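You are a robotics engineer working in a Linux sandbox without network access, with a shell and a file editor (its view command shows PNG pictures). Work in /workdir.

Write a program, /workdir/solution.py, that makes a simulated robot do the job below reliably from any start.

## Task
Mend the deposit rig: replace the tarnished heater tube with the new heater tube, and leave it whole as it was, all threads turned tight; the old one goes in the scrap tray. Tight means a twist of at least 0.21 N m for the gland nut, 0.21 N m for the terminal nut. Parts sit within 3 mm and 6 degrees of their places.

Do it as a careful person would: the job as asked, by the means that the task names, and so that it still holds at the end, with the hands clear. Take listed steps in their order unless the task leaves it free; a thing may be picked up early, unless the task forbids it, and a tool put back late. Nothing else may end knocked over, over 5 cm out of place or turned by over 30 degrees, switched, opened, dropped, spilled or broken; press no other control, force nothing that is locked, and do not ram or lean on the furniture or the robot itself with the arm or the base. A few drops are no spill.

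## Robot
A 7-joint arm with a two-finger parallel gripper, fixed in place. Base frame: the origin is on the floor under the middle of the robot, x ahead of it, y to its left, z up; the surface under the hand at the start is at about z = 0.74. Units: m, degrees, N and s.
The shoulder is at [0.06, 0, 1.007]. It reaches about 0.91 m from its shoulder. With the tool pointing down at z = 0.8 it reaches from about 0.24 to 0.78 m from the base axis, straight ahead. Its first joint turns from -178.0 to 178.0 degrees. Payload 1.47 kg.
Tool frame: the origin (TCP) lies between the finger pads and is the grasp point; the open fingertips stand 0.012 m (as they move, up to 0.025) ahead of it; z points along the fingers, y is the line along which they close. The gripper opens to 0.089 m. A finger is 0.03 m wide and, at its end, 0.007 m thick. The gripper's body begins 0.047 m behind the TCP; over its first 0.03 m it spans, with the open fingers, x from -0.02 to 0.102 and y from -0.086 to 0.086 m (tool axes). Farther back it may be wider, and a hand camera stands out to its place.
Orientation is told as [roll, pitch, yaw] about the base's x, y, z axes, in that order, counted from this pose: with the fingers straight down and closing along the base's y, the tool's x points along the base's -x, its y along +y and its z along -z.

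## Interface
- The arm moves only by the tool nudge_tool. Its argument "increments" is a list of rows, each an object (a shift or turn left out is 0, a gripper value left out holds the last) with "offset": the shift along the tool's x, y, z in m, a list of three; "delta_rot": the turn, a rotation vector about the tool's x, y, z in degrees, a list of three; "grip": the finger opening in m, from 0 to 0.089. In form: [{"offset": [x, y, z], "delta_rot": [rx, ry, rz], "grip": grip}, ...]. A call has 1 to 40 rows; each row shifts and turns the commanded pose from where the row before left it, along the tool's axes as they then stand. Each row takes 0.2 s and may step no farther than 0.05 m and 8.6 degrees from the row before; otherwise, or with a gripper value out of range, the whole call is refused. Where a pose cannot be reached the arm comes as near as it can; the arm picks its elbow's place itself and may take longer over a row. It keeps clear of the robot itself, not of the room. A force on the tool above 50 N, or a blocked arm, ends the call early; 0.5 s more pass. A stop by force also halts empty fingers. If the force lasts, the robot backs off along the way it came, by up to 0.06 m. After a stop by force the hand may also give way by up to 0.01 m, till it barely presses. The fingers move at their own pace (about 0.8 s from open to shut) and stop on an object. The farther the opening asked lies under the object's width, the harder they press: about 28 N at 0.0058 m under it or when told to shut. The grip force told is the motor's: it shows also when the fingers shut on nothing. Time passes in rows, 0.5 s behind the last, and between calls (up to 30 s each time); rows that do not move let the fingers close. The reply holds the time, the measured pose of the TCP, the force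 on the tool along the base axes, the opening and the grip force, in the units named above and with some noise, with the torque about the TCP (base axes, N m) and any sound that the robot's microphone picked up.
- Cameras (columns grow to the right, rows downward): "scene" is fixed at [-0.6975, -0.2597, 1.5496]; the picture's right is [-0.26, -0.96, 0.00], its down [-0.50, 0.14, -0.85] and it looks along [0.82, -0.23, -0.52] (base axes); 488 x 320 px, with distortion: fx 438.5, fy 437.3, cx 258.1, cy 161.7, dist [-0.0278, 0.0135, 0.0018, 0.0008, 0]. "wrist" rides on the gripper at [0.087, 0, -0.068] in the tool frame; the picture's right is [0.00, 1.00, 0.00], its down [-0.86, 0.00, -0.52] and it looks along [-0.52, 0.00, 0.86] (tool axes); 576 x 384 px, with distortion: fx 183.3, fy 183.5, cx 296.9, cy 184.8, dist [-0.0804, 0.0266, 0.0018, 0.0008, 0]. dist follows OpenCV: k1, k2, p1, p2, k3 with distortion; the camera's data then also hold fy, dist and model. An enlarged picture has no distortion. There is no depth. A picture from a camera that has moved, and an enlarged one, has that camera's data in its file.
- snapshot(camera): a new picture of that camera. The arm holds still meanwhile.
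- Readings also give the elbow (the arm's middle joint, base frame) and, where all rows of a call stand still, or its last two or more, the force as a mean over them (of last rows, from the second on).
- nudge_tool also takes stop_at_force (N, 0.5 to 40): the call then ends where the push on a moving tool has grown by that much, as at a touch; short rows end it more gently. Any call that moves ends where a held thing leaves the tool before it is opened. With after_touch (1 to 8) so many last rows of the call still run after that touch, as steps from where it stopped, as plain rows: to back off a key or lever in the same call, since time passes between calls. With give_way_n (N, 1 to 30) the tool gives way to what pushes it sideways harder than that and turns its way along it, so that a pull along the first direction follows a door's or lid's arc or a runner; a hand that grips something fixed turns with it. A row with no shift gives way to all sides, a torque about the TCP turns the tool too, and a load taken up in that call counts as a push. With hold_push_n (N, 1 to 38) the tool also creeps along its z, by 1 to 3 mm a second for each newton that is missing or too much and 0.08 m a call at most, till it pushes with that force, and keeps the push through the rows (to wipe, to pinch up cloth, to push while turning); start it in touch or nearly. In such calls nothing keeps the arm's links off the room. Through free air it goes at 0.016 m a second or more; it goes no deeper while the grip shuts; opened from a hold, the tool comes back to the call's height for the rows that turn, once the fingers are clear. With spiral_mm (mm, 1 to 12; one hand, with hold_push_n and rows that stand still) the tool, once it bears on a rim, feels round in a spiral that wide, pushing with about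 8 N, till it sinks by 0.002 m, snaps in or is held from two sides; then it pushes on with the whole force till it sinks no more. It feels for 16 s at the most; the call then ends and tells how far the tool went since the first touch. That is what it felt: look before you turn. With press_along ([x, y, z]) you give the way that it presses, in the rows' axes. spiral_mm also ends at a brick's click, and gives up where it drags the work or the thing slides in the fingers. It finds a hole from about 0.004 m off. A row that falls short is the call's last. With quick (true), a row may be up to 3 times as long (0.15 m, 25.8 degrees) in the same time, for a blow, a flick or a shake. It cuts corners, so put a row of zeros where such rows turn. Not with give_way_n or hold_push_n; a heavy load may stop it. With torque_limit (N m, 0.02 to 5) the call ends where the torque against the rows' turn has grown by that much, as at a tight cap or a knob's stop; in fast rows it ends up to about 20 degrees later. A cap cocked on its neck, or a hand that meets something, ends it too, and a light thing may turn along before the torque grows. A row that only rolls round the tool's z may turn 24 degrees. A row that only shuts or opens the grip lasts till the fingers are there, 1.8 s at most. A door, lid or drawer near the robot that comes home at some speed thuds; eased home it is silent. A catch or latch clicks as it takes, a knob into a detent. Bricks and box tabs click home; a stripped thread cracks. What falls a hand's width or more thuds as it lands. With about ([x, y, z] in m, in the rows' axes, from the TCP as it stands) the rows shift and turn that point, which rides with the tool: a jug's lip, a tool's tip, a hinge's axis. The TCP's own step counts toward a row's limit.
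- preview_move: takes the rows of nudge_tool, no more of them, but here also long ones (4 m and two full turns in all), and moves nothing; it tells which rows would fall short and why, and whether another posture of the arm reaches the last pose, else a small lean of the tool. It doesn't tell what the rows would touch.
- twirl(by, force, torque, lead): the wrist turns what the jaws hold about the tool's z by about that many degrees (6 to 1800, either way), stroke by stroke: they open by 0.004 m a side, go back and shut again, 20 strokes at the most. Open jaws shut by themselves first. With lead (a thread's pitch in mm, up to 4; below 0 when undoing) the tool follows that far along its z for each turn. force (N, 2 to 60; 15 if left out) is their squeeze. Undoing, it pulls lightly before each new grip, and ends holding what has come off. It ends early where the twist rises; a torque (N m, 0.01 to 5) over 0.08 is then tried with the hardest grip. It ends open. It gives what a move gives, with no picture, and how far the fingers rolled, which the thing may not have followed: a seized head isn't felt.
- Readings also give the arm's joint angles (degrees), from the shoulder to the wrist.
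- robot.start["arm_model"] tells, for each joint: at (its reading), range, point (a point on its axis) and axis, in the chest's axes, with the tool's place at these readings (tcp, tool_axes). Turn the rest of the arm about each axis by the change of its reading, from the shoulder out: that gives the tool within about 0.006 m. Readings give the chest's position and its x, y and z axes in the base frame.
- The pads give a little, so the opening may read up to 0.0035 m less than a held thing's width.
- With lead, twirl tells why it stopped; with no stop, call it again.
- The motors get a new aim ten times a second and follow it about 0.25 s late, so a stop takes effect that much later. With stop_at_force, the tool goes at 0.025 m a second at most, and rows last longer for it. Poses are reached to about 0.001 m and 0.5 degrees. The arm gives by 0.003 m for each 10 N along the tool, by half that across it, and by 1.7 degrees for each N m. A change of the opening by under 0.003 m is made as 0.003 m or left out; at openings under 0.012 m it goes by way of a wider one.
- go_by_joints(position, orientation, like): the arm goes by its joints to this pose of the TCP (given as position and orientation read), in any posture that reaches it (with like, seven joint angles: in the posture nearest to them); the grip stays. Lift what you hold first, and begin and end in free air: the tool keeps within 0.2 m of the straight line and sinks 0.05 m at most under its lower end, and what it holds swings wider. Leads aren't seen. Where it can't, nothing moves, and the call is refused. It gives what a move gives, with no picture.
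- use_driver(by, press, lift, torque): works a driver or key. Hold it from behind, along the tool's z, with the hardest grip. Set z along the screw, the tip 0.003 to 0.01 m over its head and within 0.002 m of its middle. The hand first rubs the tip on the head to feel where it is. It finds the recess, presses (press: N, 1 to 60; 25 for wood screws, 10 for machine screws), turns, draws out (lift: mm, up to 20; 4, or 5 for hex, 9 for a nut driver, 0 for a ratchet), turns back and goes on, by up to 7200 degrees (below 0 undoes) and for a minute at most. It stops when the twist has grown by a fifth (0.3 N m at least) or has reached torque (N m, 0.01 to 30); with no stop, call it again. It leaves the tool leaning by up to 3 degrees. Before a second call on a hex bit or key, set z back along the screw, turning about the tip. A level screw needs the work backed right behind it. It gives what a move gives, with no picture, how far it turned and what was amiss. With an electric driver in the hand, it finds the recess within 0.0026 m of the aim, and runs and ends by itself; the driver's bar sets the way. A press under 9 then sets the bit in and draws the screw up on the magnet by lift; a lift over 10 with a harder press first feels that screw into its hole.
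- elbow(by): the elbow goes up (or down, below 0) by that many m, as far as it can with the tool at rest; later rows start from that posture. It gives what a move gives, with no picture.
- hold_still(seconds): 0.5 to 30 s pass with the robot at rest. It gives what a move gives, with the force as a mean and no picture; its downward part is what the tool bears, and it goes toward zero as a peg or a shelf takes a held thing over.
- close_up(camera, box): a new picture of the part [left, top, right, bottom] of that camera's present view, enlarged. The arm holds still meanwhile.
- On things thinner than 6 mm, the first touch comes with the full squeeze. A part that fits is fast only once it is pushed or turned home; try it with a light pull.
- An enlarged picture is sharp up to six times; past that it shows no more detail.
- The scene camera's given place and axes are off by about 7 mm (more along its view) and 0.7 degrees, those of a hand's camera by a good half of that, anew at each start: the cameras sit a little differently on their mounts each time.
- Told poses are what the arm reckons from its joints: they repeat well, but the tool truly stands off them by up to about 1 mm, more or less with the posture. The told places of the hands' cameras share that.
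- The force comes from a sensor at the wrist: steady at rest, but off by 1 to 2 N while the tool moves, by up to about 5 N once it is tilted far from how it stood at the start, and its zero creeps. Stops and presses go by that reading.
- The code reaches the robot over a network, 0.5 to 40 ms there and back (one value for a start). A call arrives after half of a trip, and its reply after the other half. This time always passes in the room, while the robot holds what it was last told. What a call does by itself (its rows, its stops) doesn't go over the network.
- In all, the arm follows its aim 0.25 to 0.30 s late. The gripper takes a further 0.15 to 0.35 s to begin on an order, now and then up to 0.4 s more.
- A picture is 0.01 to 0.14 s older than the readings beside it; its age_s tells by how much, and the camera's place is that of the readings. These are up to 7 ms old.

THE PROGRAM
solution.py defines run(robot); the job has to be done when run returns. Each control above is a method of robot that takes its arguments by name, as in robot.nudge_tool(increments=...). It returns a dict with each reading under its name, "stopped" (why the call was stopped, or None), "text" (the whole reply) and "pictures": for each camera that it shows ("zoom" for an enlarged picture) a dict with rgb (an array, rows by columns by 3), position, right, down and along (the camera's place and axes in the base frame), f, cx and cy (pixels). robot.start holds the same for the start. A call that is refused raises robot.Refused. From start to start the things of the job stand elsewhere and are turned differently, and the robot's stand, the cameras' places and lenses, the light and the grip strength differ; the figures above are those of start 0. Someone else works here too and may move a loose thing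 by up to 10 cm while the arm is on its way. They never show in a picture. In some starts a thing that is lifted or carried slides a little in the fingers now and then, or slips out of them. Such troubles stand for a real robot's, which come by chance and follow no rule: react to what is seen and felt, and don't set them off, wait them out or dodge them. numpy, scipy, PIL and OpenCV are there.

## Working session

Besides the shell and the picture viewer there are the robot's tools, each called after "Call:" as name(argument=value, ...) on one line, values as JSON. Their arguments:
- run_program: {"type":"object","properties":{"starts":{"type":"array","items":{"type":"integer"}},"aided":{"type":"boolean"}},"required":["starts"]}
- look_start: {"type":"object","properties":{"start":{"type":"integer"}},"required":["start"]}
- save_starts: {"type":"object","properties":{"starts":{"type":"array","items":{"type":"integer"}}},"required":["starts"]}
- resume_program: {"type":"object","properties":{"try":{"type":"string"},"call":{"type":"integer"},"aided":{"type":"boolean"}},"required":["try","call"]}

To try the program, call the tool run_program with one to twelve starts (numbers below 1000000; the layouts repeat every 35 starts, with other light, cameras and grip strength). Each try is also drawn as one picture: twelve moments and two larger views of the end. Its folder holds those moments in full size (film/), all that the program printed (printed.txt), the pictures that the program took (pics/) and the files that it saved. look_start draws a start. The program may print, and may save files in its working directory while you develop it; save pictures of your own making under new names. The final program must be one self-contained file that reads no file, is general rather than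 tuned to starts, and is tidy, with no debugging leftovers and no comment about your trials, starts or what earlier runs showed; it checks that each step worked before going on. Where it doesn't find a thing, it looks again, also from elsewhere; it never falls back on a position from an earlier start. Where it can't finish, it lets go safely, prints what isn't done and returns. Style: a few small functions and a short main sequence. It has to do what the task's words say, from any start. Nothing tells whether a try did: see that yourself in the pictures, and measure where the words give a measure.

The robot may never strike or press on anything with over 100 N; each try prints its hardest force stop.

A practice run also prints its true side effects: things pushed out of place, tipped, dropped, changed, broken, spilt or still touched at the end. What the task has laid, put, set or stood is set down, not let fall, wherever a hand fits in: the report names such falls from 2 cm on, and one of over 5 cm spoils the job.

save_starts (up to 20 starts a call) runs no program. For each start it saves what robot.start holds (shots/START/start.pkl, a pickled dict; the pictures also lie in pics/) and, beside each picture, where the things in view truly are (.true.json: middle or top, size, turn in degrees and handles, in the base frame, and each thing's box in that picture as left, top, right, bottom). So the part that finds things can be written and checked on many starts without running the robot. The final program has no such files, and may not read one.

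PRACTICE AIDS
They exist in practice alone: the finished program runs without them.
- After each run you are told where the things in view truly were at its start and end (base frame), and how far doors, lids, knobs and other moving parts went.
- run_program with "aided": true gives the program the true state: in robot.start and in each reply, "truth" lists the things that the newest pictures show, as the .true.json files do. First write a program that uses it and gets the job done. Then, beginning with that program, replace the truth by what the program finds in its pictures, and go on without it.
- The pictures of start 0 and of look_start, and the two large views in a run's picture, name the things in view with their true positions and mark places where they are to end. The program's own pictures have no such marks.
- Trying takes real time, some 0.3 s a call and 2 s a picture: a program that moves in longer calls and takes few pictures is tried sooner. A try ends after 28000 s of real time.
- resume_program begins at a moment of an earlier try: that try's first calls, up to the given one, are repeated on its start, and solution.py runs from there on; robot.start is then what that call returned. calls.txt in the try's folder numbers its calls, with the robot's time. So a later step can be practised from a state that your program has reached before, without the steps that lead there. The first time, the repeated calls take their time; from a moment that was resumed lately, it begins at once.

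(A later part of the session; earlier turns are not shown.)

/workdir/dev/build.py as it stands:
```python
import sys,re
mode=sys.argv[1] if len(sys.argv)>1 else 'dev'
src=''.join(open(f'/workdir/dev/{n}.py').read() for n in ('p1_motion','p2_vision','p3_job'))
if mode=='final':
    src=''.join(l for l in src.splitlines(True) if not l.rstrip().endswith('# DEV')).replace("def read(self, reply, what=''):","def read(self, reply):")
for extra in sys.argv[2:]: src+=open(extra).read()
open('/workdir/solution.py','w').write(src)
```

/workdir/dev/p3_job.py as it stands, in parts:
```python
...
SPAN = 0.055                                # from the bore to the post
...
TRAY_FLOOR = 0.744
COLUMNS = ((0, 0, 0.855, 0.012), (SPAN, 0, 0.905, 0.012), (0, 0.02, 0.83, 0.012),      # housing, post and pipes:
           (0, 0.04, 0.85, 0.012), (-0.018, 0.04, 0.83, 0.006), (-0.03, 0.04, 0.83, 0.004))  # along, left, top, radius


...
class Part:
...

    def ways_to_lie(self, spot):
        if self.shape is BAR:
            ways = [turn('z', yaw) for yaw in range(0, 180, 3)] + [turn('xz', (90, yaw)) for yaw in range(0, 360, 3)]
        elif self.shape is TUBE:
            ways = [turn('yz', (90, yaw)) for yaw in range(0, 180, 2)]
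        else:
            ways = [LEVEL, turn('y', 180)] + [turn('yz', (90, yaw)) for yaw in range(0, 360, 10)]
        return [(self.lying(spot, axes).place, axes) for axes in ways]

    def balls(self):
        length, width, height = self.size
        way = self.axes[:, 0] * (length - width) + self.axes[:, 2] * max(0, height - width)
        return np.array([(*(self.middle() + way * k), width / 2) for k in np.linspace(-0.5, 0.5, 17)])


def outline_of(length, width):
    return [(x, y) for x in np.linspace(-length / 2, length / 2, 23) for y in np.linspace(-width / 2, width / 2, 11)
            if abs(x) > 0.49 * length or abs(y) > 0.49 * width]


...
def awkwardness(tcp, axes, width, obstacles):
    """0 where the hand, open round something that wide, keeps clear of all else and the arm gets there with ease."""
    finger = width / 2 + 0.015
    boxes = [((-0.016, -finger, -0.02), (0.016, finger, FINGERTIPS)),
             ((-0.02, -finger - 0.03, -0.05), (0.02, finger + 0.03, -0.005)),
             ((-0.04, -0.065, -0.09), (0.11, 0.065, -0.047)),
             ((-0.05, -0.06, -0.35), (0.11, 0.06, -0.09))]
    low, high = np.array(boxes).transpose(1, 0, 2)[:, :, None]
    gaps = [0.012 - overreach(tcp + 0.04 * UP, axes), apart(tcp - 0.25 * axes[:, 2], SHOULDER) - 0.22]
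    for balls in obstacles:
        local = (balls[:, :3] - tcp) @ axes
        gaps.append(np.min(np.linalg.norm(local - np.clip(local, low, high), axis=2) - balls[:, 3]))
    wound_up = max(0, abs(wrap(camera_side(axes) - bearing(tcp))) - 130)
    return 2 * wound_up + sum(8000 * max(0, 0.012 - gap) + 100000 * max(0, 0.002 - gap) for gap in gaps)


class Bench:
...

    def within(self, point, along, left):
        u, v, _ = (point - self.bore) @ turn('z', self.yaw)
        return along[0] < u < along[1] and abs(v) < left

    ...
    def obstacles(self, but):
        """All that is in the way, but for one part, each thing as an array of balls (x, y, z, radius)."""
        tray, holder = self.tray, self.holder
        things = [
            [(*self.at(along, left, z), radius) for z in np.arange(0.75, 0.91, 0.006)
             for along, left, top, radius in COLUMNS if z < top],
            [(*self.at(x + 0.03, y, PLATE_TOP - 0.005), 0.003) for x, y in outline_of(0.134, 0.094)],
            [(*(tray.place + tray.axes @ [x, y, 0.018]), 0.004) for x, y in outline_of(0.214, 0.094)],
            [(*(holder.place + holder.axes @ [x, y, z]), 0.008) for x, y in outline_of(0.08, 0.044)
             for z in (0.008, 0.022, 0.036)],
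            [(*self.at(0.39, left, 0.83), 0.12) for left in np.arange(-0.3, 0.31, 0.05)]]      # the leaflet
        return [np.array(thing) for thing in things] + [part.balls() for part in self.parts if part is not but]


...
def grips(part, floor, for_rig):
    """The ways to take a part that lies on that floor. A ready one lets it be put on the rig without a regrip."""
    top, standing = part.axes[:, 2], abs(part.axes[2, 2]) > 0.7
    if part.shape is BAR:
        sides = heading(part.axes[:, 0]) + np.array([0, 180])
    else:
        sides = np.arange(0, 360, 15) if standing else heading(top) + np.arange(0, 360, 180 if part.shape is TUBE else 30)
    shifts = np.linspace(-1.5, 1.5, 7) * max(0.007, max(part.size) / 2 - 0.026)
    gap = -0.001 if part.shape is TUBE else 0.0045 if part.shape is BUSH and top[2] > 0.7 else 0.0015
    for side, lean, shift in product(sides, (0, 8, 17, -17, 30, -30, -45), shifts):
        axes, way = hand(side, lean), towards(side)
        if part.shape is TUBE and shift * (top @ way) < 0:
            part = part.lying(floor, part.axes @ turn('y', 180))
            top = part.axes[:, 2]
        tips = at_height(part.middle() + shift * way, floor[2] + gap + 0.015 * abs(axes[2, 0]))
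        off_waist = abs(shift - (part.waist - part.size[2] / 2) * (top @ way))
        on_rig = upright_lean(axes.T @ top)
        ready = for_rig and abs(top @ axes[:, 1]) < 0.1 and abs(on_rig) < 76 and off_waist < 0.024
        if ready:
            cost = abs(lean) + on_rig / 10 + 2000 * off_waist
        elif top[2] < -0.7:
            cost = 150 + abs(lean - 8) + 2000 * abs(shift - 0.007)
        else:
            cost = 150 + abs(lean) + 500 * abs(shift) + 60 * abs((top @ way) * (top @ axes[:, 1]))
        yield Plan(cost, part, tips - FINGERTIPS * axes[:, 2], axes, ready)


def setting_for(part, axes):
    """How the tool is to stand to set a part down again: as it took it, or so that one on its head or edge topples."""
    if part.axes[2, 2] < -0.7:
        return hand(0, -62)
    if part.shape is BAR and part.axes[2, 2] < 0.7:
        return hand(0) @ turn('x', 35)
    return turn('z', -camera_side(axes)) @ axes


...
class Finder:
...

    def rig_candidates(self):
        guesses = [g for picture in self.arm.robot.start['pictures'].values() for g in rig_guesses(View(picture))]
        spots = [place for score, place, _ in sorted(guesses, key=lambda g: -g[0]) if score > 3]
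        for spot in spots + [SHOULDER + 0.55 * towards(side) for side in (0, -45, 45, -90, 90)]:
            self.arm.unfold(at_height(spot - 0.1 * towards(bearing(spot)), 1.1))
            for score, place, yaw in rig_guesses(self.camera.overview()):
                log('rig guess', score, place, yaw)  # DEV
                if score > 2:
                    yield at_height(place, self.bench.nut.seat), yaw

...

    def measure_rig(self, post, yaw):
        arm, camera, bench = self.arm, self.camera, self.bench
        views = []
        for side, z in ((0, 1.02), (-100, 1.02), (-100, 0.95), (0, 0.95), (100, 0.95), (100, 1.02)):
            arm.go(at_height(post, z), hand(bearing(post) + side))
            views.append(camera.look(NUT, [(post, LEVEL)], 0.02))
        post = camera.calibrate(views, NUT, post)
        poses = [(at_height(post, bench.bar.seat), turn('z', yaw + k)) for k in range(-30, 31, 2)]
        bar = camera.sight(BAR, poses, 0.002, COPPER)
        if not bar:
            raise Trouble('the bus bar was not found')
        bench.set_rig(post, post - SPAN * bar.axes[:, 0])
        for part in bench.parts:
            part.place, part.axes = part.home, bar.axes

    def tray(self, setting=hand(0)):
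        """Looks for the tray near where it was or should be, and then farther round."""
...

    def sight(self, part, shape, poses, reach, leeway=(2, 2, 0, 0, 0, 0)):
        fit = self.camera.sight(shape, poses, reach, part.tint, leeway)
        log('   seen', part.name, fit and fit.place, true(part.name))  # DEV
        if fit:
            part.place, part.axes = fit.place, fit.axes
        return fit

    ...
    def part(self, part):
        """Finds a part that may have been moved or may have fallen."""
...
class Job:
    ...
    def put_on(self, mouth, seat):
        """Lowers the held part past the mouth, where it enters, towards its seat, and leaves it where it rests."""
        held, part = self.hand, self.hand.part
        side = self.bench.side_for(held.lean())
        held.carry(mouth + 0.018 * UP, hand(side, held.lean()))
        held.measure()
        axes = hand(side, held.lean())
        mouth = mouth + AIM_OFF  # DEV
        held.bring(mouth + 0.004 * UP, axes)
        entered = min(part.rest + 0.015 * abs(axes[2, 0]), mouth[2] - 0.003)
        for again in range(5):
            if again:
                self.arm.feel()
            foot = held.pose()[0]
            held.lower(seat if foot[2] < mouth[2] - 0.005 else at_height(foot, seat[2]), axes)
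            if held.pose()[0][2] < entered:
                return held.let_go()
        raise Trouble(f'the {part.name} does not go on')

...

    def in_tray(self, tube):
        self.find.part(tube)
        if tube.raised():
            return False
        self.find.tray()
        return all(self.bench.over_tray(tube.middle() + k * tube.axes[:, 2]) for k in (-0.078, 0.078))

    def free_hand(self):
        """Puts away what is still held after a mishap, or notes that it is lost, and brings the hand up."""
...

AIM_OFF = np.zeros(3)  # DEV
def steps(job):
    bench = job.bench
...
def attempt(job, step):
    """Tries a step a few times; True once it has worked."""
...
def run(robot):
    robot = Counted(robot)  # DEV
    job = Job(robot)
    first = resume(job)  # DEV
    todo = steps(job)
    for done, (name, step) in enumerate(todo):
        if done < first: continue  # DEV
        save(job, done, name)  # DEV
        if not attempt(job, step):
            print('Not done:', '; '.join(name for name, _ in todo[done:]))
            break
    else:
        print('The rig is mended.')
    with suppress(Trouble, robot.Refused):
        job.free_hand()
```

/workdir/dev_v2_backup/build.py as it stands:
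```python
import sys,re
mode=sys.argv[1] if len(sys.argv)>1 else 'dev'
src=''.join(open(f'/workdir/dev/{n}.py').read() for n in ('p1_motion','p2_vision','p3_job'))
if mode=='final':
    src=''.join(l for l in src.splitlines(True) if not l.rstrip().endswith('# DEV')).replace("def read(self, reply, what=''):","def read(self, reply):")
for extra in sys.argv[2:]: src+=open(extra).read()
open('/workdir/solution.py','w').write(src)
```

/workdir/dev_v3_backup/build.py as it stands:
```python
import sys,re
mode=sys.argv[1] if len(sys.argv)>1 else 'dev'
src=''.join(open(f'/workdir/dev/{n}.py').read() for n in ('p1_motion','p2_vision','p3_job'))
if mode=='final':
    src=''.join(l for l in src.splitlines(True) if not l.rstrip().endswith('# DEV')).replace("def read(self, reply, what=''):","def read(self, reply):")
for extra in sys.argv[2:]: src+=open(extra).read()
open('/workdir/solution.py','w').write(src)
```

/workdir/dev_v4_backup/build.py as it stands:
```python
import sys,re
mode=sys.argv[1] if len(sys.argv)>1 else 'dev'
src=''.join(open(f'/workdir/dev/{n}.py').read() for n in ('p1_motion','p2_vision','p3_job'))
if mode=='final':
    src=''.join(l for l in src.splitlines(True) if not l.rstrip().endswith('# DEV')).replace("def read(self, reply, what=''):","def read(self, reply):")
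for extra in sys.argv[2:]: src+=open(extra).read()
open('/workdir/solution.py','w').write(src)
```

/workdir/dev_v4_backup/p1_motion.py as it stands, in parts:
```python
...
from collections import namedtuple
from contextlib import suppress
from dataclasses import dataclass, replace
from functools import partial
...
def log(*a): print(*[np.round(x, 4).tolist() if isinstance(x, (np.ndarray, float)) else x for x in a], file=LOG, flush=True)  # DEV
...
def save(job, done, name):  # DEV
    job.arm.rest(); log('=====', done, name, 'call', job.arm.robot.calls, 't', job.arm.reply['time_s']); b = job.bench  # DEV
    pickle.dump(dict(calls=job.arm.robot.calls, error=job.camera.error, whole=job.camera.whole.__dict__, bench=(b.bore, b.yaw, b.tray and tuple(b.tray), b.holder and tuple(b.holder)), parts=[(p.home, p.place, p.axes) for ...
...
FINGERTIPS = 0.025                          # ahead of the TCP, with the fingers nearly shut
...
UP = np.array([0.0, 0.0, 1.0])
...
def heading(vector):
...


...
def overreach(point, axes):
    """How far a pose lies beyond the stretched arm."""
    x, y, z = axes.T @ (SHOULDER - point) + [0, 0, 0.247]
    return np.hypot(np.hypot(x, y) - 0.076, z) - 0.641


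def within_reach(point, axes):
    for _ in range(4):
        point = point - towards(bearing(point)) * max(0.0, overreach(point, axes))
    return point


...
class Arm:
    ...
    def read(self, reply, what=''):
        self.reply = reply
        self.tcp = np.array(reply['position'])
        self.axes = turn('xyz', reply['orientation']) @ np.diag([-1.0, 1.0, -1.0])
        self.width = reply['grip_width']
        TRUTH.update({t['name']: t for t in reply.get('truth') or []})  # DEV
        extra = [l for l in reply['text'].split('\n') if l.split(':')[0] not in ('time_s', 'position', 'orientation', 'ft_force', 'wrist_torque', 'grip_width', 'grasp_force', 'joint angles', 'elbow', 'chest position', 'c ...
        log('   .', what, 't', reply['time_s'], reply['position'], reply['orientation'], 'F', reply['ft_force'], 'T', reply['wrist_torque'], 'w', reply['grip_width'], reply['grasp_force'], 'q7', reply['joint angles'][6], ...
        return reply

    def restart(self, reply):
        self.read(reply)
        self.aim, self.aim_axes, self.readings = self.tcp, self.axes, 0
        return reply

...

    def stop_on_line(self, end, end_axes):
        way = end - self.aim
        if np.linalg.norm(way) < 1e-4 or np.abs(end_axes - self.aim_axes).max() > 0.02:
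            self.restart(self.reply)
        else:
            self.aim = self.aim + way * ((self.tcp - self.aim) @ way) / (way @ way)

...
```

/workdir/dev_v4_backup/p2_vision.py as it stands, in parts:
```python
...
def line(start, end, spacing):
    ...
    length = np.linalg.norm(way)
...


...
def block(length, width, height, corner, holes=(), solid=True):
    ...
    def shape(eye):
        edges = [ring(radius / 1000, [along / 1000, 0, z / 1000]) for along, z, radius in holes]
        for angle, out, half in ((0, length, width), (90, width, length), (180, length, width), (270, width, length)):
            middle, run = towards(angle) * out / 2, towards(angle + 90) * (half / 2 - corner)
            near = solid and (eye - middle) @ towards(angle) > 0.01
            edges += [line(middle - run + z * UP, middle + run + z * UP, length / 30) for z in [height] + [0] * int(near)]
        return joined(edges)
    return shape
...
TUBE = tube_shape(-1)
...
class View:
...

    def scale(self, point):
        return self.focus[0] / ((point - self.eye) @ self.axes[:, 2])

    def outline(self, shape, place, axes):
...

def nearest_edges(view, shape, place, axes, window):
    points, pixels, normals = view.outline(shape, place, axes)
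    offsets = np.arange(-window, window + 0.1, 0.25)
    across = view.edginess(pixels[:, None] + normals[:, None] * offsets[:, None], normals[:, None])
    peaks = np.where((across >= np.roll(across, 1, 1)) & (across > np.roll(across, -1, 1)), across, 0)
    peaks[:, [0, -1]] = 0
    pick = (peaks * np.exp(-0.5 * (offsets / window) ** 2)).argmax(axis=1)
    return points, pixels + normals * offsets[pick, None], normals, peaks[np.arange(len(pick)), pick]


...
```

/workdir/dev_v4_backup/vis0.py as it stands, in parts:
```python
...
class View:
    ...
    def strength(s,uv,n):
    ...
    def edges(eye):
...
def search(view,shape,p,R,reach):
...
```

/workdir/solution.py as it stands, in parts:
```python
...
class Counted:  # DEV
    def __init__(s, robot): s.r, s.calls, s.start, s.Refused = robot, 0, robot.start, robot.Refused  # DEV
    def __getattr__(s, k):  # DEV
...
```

View /workdir/pics/s.png

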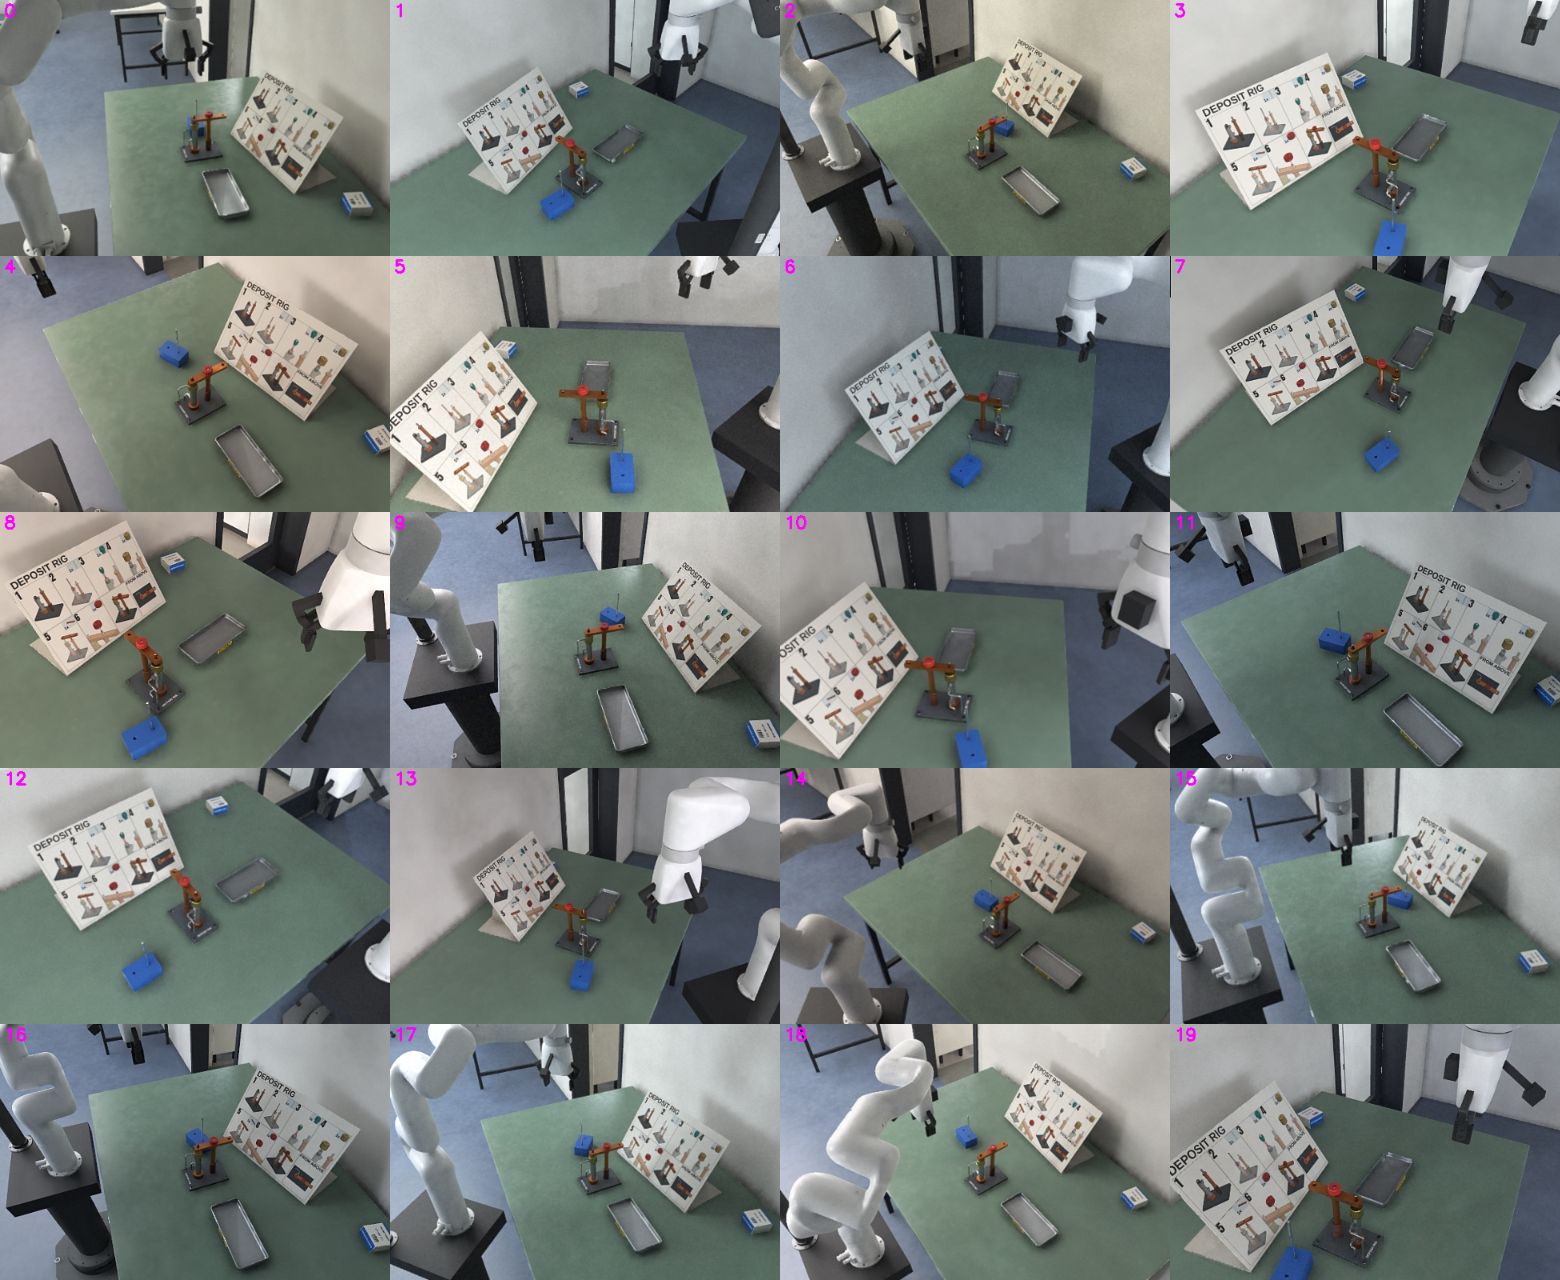

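```bash
cd /workdir; python - <<'E'
import re,glob,ast
for f in sorted(glob.glob('runs/029_*/log.txt')):
    L=open(f).read().split('\n'); step=None; out={}
    yaw=None
    for l in L:
        if l.startswith('====='): step=int(l.split()[1])
        m=re.search(r'sight 8 .* yaw (\S+)',l)
        if m: yaw=float(m.group(1))
        m=re.search(r't [\d.]+ (\[[^\]]*\]) (\[[^\]]*\]).*fingers rolled: ([-\d.]+) \| strokes: (\d+)',l)
        if m: out.setdefault(step,[]).append((int(float(m.group(3))),ast.literal_eval(m.group(1))[2],round((ast.literal_eval(m.group(2))[2]-yaw)%180)))
    print(f[9:16],*[f"| {k}: sum {sum(x[0] for x in v)} n{len(v)} z {v[-1][1]} ang {v[-1][2]}" for k,v in out.items()])
E
grep -h -i -E 'sound|crack|thud|click' runs/029_*/log.txt | sed -E 's/.*q7 [-0-9.]+ //' | sort | uniq -c | head; awk '/===== 8/,/===== 9/' runs/029_start53/log.txt | tail -14 | cut -c1-250
```

```text
start36 | 1: sum -2171 n3 z 0.9419 ang 11 | 3: sum -1820 n3 z 0.8989 ang 21 | 8: sum 1425 n2 z 0.8887 ang 3 | 10: sum 2161 n3 z 0.9285 ang 154
start38 | 1: sum -2331 n3 z 0.9407 ang 171 | 3: sum -1640 n2 z 0.8997 ang 19 | 8: sum 1435 n2 z 0.8889 ang 176 | 10: sum 2142 n3 z 0.9296 ang 180
start39 | 1: sum -2340 n3 z 0.9428 ang 1 | 3: sum -1640 n2 z 0.8977 ang 20 | 8: sum 1400 n2 z 0.8897 ang 54 | 10: sum 2178 n3 z 0.9294 ang 17
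start42 | 1: sum -2201 n3 z 0.9408 ang 39 | 3: sum -1610 n2 z 0.8976 ang 170 | 8: sum 1445 n2 z 0.8901 ang 169 | 10: sum 2148 n3 z 0.9303 ang 169
start47 | 1: sum -2190 n3 z 0.9416 ang 31 | 3: sum -2081 n3 z 0.8993 ang 40 | 8: sum 1433 n2 z 0.8881 ang 49 | 10: sum 2151 n3 z 0.9285 ang 42
start48 | 1: sum -2330 n3 z 0.9413 ang 171 | 3: sum -1620 n2 z 0.8996 ang 180 | 8: sum 1446 n2 z 0.8888 ang 32 | 10: sum 2143 n3 z 0.9292 ang 5
start49 | 1: sum -2321 n3 z 0.941 ang 161 | 3: sum -1600 n2 z 0.8983 ang 152 | 8: sum 1400 n2 z 0.8894 ang 59 | 10: sum 2125 n3 z 0.9294 ang 46
start50 | 1: sum -2331 n4 z 0.9393 ang 166 | 3: sum -1610 n2 z 0.898 ang 162 | 8: sum 1487 n2 z 0.8904 ang 12 | 10: sum 2143 n3 z 0.9295 ang 178
start51 | 1: sum -2291 n3 z 0.9416 ang 130 | 3: sum -1571 n2 z 0.8995 ang 130 | 8: sum 1453 n2 z 0.8889 ang 161 | 10: sum 2124 n3 z 0.929 ang 51
start52 | 1: sum -2311 n3 z 0.9408 ang 151 | 3: sum -2321 n4 z 0.8994 ang 153 | 8: sum 1452 n2 z 0.8889 ang 162 | 10: sum 2134 n3 z 0.9293 ang 38
start53 | 1: sum -2330 n3 z 0.9404 ang 165 | 3: sum -1791 n3 z 0.8986 ang 163 | 8: sum 1462 n2 z 0.8879 ang 35 | 10: sum 2142 n3 z 0.9291 ang 170
start54 | 1: sum -2301 n3 z 0.9398 ang 140 | 3: sum -1760 n2 z 0.8995 ang 136 | 8: sum 1430 n2 z 0.8892 ang 59 | 10: sum 2148 n3 z 0.9311 ang 26
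      1 STOP stopped in row 9: the held thing left the tool heard: thud
   .  t 680.5 [0.5611, 0.0205, 0.9272] [0.1, -0.3, 179.9] F [0.6, 0.0, -0.3] T [0.01, 0.08, 0.02] w 0.041 0.1 q7 7.9  
   .  t 681.4 [0.561, 0.0205, 0.9271] [0.1, -0.3, 179.9] F [0.4, -0.2, -0.2] T [0.04, 0.05, 0.01] w 0.0464 0.0 q7 7.9  
   .  t 682.2 [0.559, 0.0198, 0.9339] [0.1, -0.3, 179.9] F [0.2, 0.0, -0.2] T [0.03, 0.05, 0.02] w 0.0464 0.0 q7 7.4  
   .  t 684.4 [0.5589, 0.0202, 0.894] [0.1, -0.3, 179.9] F [-0.2, 0.1, -0.6] T [0.01, -0.02, 0.03] w 0.0464 0.1 q7 9.3  
   .  t 750.2 [0.5594, 0.0201, 0.8902] [0.0, -0.6, 29.6] F [0.7, 0.0, -0.5] T [0.02, 0.12, 0.03] w 0.0457 0.1 q7 151.7  fingers rolled: 1050.0 | strokes: 7
   .  t 797.4 [0.5594, 0.0201, 0.8879] [-0.1, 0.8, -145.0] F [0.4, -0.5, -0.1] T [0.1, 0.07, 0.03] w 0.0461 0.0 q7 -32.2 STOP the twist at the wrist rose to the torque asked for fingers rolled: 412.0 | strokes: 5
   .  t 798.5 [0.5589, 0.0207, 0.9857] [-0.1, 0.9, -145.0] F [0.5, -0.1, -0.6] T [0.03, 0.08, 0.02] w 0.0461 0.2 q7 -32.7  
   .  t 800.1 [0.5603, 0.0202, 0.9842] [0.3, 0.0, 179.8] F [0.7, -0.2, -0.3] T [0.04, 0.12, 0.03] w 0.0461 0.0 q7 3.2  
   .  t 801.0 [0.5592, 0.0198, 0.9505] [-0.3, -0.1, 179.9] F [-0.1, 0.2, 0.1] T [-0.01, 0.0, 0.03] w 0.0461 0.0 q7 2.6  
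   .  t 802.1 [0.5597, 0.0198, 0.9504] [-0.3, -0.1, 179.9] F [0.1, 0.2, -0.4] T [-0.02, 0.03, 0.02] w 0.0461 0.1 q7 2.6  
      sight 30 0.6948 0.9063 [0.5598, 0.0204, 0.8547] z [0.0, 0.0, 1.0] yaw -0.0093
   seen gland nut [0.5598, 0.0204, 0.8547] [[0.56, 0.02, 0.867], [0.855, 0.88], -96.0, 0]
   .  t 803.3 [0.5597, 0.0198, 0.9503] [-0.3, -0.1, 179.9] F [0.2, 0.3, 0.0] T [-0.03, 0.05, 0.02] w 0.0461 0.1 q7 2.6  
===== 9 put back the bus bar call 224 t 803.3
```

```bash
cd /workdir/dev; python - <<'E'
def edit(name,pairs):
    s=open(name).read()
    for a,b in pairs:
        assert s.count(a)==1,(name,s.count(a),a)
        s=s.replace(a,b)
    open(name,'w').write(s)

edit('p1_motion.py',[
("from contextlib import suppress\n",""),
("def read(self, reply, what=''):","def read(self, reply):"),
("log('   .', what, 't'","log('   .', '', 't'"),
('''    """How far a pose lies beyond the stretched arm."""
''','''    """How far a pose lies beyond the stretched arm, whose wrist is 0.247 behind the TCP and 0.076 off its axis."""
'''),
('''def within_reach(point, axes):
''','''def within_reach(point, axes):
    """The point, drawn towards the robot as far as need be."""
'''),
('''    def restart(self, reply):
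''','''    def restart(self, reply):
        """Takes the measured pose for the commanded one, after a move whose end was not known beforehand."""
'''),
('''    def stop_on_line(self, end, end_axes):
''','''    def stop_on_line(self, end, end_axes):
        """Notes where a move to that pose has been stopped."""
'''),
])

edit('p2_vision.py',[
('''            edges += [line(middle - run + z * UP, middle + run + z * UP, length / 30) for z in [height] + [0] * int(near)]
''','''            for z in (height, 0) if near else (height,):
                edges.append(line(middle - run + z * UP, middle + run + z * UP, length / 30))
'''),
('''    def scale(self, point):
''','''    def scale(self, point):
        """Pixels to the metre at that point."""
'''),
('''def nearest_edges(view, shape, place, axes, window):
''','''def nearest_edges(view, shape, place, axes, window):
    """For each point of a shape's outline: the point, the nearest edge's pixel, its normal and its strength."""
'''),
])

edit('p3_job.py',[
('''COLUMNS = ((0, 0, 0.855, 0.012), (SPAN, 0, 0.905, 0.012), (0, 0.02, 0.83, 0.012),      # housing, post and pipes:
           (0, 0.04, 0.85, 0.012), (-0.018, 0.04, 0.83, 0.006), (-0.03, 0.04, 0.83, 0.004))  # along, left, top, radius
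''','''COLUMNS = (                                 # the rig's housing, post and pipes as (along, left, top, radius)
    (0, 0, 0.855, 0.012), (SPAN, 0, 0.905, 0.012), (0, 0.02, 0.83, 0.012), (0, 0.04, 0.85, 0.012),
    (-0.018, 0.04, 0.83, 0.006), (-0.03, 0.04, 0.83, 0.004))
'''),
('''    def ways_to_lie(self, spot):
''','''    def ways_to_lie(self, spot):
        """The poses in which it may come to rest on that spot."""
'''),
('''    def balls(self):
''','''    def balls(self):
        """The room that it takes, as a row of balls (x, y, z, radius)."""
'''),
('''def outline_of(length, width):
''','''def rectangle(length, width):
'''),
("for x, y in outline_of(0.134, 0.094)","for x, y in rectangle(0.134, 0.094)"),
("for x, y in outline_of(0.214, 0.094)","for x, y in rectangle(0.214, 0.094)"),
("for x, y in outline_of(0.08, 0.044)","for x, y in rectangle(0.08, 0.044)"),
('''    boxes = [((-0.016, -finger, -0.02), (0.016, finger, FINGERTIPS)),
             ((-0.02, -finger - 0.03, -0.05), (0.02, finger + 0.03, -0.005)),
             ((-0.04, -0.065, -0.09), (0.11, 0.065, -0.047)),
             ((-0.05, -0.06, -0.35), (0.11, 0.06, -0.09))]
''','''    boxes = [((-0.016, -finger, -0.02), (0.016, finger, FINGERTIPS)),                   # fingers
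             ((-0.02, -finger - 0.03, -0.05), (0.02, finger + 0.03, -0.005)),           # knuckles
             ((-0.04, -0.065, -0.09), (0.11, 0.065, -0.047)),                           # body and camera
             ((-0.05, -0.06, -0.35), (0.11, 0.06, -0.09))]                              # wrist
'''),
('''    def within(self, point, along, left):
''','''    def within(self, point, along, left):
        """Whether a point lies in that range along the bar, and no farther than `left` to either side."""
'''),
('''        sides = np.arange(0, 360, 15) if standing else heading(top) + np.arange(0, 360, 180 if part.shape is TUBE else 30)
''','''        sides = heading(top) + np.arange(0, 360, 180 if part.shape is TUBE else 30)
'''),
('''        sides = heading(part.axes[:, 0]) + np.array([0, 180])
    else:
''','''        sides = heading(part.axes[:, 0]) + np.array([0, 180])
    elif abs(top[2]) > 0.7:
        sides = np.arange(0, 360, 15)
    else:
'''),
("    top, standing = part.axes[:, 2], abs(part.axes[2, 2]) > 0.7\n","    top = part.axes[:, 2]\n"),
('''    """How the tool is to stand to set a part down again: as it took it, or so that one on its head or edge topples."""
''','''    """How the tool is to stand to set a part down: as it took it, or so that one on its head or edge topples."""
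'''),
('''    def rig_candidates(self):
''','''    def rig_candidates(self):
        """Where the post may stand, and the rig's yaw: first by the start's pictures, then by looking round."""
'''),
('''    def measure_rig(self, post, yaw):
''','''    def measure_rig(self, post, yaw):
        """Calibrates the camera on the terminal nut, and takes the rig's place and yaw from nut and bar."""
'''),
('''    def sight(self, part, shape, poses, reach, leeway=(2, 2, 0, 0, 0, 0)):
''','''    def sight(self, part, shape, poses, reach, leeway=(2, 2, 0, 0, 0, 0)):
        """Looks for a part near these poses, and notes where it is."""
'''),
('''    def in_tray(self, tube):
''','''    def in_tray(self, tube):
        """Looks for the tube, and tells whether both its ends lie in the tray."""
'''),
('''        mouth = mouth + AIM_OFF  # DEV
''',''),
('''AIM_OFF = np.zeros(3)  # DEV
''',''),
('''    for done, (name, step) in enumerate(todo):
        if done < first: continue  # DEV
        save(job, done, name)  # DEV
        if not attempt(job, step):
            print('Not done:', '; '.join(name for name, _ in todo[done:]))
            break
    else:
        print('The rig is mended.')
    with suppress(Trouble, robot.Refused):
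        job.free_hand()
''','''    for done, (name, step) in enumerate(todo):
        if done < first: continue  # DEV
        save(job, done, name)  # DEV
        if not attempt(job, step):
            print('Not done:', '; '.join(name for name, _ in todo[done:]))
            break
    else:
        print('The rig is mended.')
    if not attempt(job, job.free_hand):
        print('Not done: bring the hand clear')
'''),
])
E
sed -i "s/\.replace(\"def read(self, reply, what=''):\",\"def read(self, reply):\")//" build.py; python build.py final; cd ..; awk 'length>120{print FILENAME": "FNR": "length}' solution.py; python -m pyflakes solution.py 2>&1 | head; python -m pycodestyle --max-line-length=120 solution.py 2>&1 | head; grep -n -E 'DEV|log\(|pickle|TRUTH|open\(' solution.py; wc -l solution.py; sed -n 1,32p solution.py; tail -50 solution.py
```

```text
python3.13: No module named pyflakes
python3.13: No module named pycodestyle
292:    red, green, blue = np.log(cv2.GaussianBlur(rgb.astype(np.float32), (0, 0), 0.7) + 8).transpose(2, 0, 1)
365:        misfit = np.abs(np.log(stats[:, cv2.CC_STAT_AREA] * GRID ** 2 / area))
1198 solution.py
"""Replaces the tarnished heater tube of the deposit rig.

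The rig is taken apart (terminal nut, bus bar, gland nut, insulator bush, tube) and put together again in the order
of its leaflet. Parts are measured by fitting their outlines to enlarged pictures of the hand camera.
"""
from collections import namedtuple
from dataclasses import dataclass, replace
from functools import partial
from itertools import product

import cv2
import numpy as np
from scipy.optimize import least_squares
from scipy.spatial.transform import Rotation

TABLE = 0.74
TRAVEL = 0.985                              # height of the TCP at which a held part clears the rig
FINGERTIPS = 0.025                          # ahead of the TCP, with the fingers nearly shut
SHOULDER = np.array([0.06, 0.0, 1.007])
UP = np.array([0.0, 0.0, 1.0])
LEVEL = np.eye(3)
TRIES = 5                                   # of each step


class Trouble(Exception):
    """A step has not worked."""


# ---------------------------------------------------------------- geometry

def wrap(angle):
    return (angle + 180) % 360 - 180
        self.put_on(at_height(tube.home, NECK_TOP), tube.home)
        if not (self.find.on_rig(tube) and tube.seated()):
            raise Trouble('the new tube is not seated')

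    def put_back(self, part):
        self.find.part(part)
        if not part.seated():
            self.fetch(part)
            self.put_on(at_height(self.bench.new.place if part is self.bench.bush else part.home, RIG_TOP), part.home)
        if part.pitch:
            self.tighten(part)
        if not (self.find.on_rig(part) and part.seated()):
            raise Trouble(f'the {part.name} is not seated')


def steps(job):
    bench = job.bench
    parts = [bench.nut, bench.bar, bench.gland, bench.bush]
    return ([('find the rig, the tray and the new tube', job.survey)]
            + [(f'take off the {part.name}', partial(job.take_off, part)) for part in parts]
            + [('put the tarnished tube in the scrap tray', job.scrap_old_tube), ('fit the new tube', job.fit_new_tube)]
            + [(f'put back the {part.name}', partial(job.put_back, part)) for part in reversed(parts)]
            + [('check that the tarnished tube is still in the tray', job.scrap_old_tube)])


def attempt(job, step):
    """Tries a step a few times; True once it has worked."""
    job.tried.clear()
    for again in range(TRIES):
        try:
            if again:
                job.free_hand()
            step()
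            return True
        except (Trouble, job.arm.robot.Refused) as trouble:
            print(f'Mishap: {trouble}.')
    return False


def run(robot):
    job = Job(robot)
    todo = steps(job)
    for done, (name, step) in enumerate(todo):
        if not attempt(job, step):
            print('Not done:', '; '.join(name for name, _ in todo[done:]))
            break
    else:
        print('The rig is mended.')
    if not attempt(job, job.free_hand):
        print('Not done: bring the hand clear')
```

```bash
cd /workdir; cat > dev/unused.py <<'E'
import ast,re,collections
src=open('/workdir/solution.py').read(); t=ast.parse(src)
words=collections.Counter(re.findall(r'\w+',re.sub(r'""".*?"""|#[^\n]*','',src,flags=re.S)))
for n in ast.walk(t):
    names=[]
    if isinstance(n,(ast.FunctionDef,ast.ClassDef)): names=[n.name]
    elif isinstance(n,ast.alias): names=[n.asname or n.name]
    elif isinstance(n,ast.Name) and isinstance(n.ctx,ast.Store): names=[n.id]
    elif isinstance(n,ast.Attribute) and isinstance(n.ctx,ast.Store): names=[n.attr]
    for k in names:
        if words[k]<2 and k not in('run','__init__'): print('unused',k)
for f in ast.walk(t):
    if isinstance(f,ast.FunctionDef):
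        st={n.id for n in ast.walk(f) if isinstance(n,ast.Name) and isinstance(n.ctx,ast.Store)}|{a.arg for a in f.args.args}
        ld={n.id for n in ast.walk(f) if isinstance(n,ast.Name) and isinstance(n.ctx,ast.Load)}
        if st-ld-{'_','self'}: print(f.name,st-ld-{'_','self'})
print('longest',sorted(((f.end_lineno-f.lineno+1,f.name) for f in ast.walk(t) if isinstance(f,ast.FunctionDef)),reverse=True)[:6])
E
python dev/unused.py; cd dev; sed -i 's/^P_DROP = .*/P_DROP = 0.5/' x_drop.py; python build.py dev x_drop.py; grep -h -B1 -A0 'left the tool' ../runs/02[4-9]_*/log.txt | cut -c1-150 | head -40
```

```text
longest [(27, 'grips'), (25, 'rig_guesses'), (25, 'go'), (20, 'refine'), (18, 'turned'), (17, 'put_on')]
CARRY 0 [-0.5863, 0.0043, -0.1987] 0 0.0059
   .  t 64.7 [0.5116, -0.1313, 1.0819] [-0.1, -0.1, -179.6] F [0.0, 0.3, 0.1] T [-0.04, 0.01, 0.0] w 0.0 23.4 q7 -16.2 STOP stopped in row 6: the held
TROUBLE a move was stopped: stopped in row 6: the held thing left the tool
--
   .  t 71.5 [0.4533, 0.2683, 1.0802] [0.1, -0.1, -134.7] F [0.1, -0.2, -0.5] T [0.03, 0.01, -0.01] w 0.0059 26.8 q7 -10.9  
   .  t 73.1 [0.3435, 0.3775, 1.0806] [0.1, 0.0, -134.7] F [-0.1, 0.0, 0.3] T [0.01, -0.02, 0.0] w 0.0 22.3 q7 7.8 STOP stopped in row 5: the held thi
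TROUBLE a move was stopped: stopped in row 5: the held thing left the tool
--
   .  t 69.9 [0.2696, -0.4551, 1.0808] [0.0, 0.1, 135.7] F [0.0, 0.0, -0.4] T [-0.01, 0.0, -0.01] w 0.006 27.0 q7 -21.8  
   .  t 71.6 [0.3952, -0.3262, 1.081] [0.0, 0.1, 135.7] F [0.3, 0.1, -0.2] T [-0.01, 0.05, 0.0] w 0.0 21.1 q7 0.2 STOP stopped in row 6: the held thin
TROUBLE a move was stopped: stopped in row 6: the held thing left the tool
--
CARRY 1 [0.3615, -0.9376, 0.2003] 0 0.0059
   .  t 68.3 [0.4164, 0.3761, 1.0806] [0.0, -0.1, -134.6] F [0.0, 0.4, -0.5] T [-0.05, 0.03, 0.02] w 0.0 23.3 q7 1.8 STOP stopped in row 6: the held t
TROUBLE a move was stopped: stopped in row 6: the held thing left the tool
--
   .  t 528.8 [0.4809, -0.3817, 0.9699] [-0.8, 0.3, -64.3] F [0.3, -0.6, -1.4] T [0.08, 0.05, -0.01] w 0.0296 27.9 q7 -156.0  
   .  t 533.5 [0.3807, -0.3546, 0.9706] [-0.4, 0.5, 134.2] F [0.0, -0.1, -0.1] T [0.0, 0.0, -0.01] w 0.0 21.7 q7 -2.7 STOP stopped in row 21: the held
   .  t 533.5 [0.3807, -0.3546, 0.9706] [-0.4, 0.5, 134.2] F [0.0, -0.1, -0.1] T [0.0, 0.0, -0.01] w 0.0 21.7 q7 -2.7 STOP stopped in row 21: the held
TROUBLE a move was stopped: stopped in row 21: the held thing left the tool
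--
   .  t 784.1 [0.3271, -0.3449, 0.7906] [-0.2, -17.3, 45.4] F [0.1, -0.6, -0.2] T [0.11, 0.03, 0.03] w 0.0292 0.3 q7 52.4  
   .  t 785.0 [0.3271, -0.3459, 0.8005] [0.0, -17.1, 45.3] F [0.0, -0.8, -0.1] T [0.13, 0.0, 0.03] w 0.0 20.5 q7 53.8 STOP stopped in row 1: the held 
TROUBLE a move was stopped: stopped in row 1: the held thing left the tool
--
   .  t 687.4 [0.412, 0.2758, 0.771] [-0.2, -29.9, 63.9] F [0.0, -0.1, -0.3] T [0.04, -0.01, 0.01] w 0.0308 0.0 q7 44.2  
   .  t 688.6 [0.412, 0.2759, 0.7712] [-0.2, -29.9, 64.0] F [-0.1, -0.3, -0.4] T [0.08, -0.01, 0.01] w 0.0 22.6 q7 44.3 STOP stopped in row 1: the hel
--
   .  t 1010.5 [0.4274, -0.278, 0.958] [-0.1, -17.1, 106.1] F [-0.5, -0.2, -0.6] T [0.07, -0.02, -0.02] w 0.0148 27.9 q7 27.5  
   .  t 1014.8 [0.4778, -0.249, 0.958] [-0.2, 54.7, -172.8] F [-0.3, -1.0, 0.2] T [0.08, 0.03, 0.09] w 0.0 23.3 q7 -87.7 STOP stopped in row 20: the h
   .  t 1014.8 [0.4778, -0.249, 0.958] [-0.2, 54.7, -172.8] F [-0.3, -1.0, 0.2] T [0.08, 0.03, 0.09] w 0.0 23.3 q7 -87.7 STOP stopped in row 20: the h
TROUBLE a move was stopped: stopped in row 20: the held thing left the tool
--
      plan 11 11 uv [-0.14, -0.205] side 0 lean 0 top 1 
   .  t 302.9 [0.3702, -0.4355, 0.9589] [0.0, 0.1, 179.9] F [0.1, 0.4, 0.1] T [-0.05, 0.02, 0.0] w 0.0 22.6 q7 -56.8 STOP stopped in row 9: the held t
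TROUBLE a move was stopped: stopped in row 9: the held thing left the tool
```

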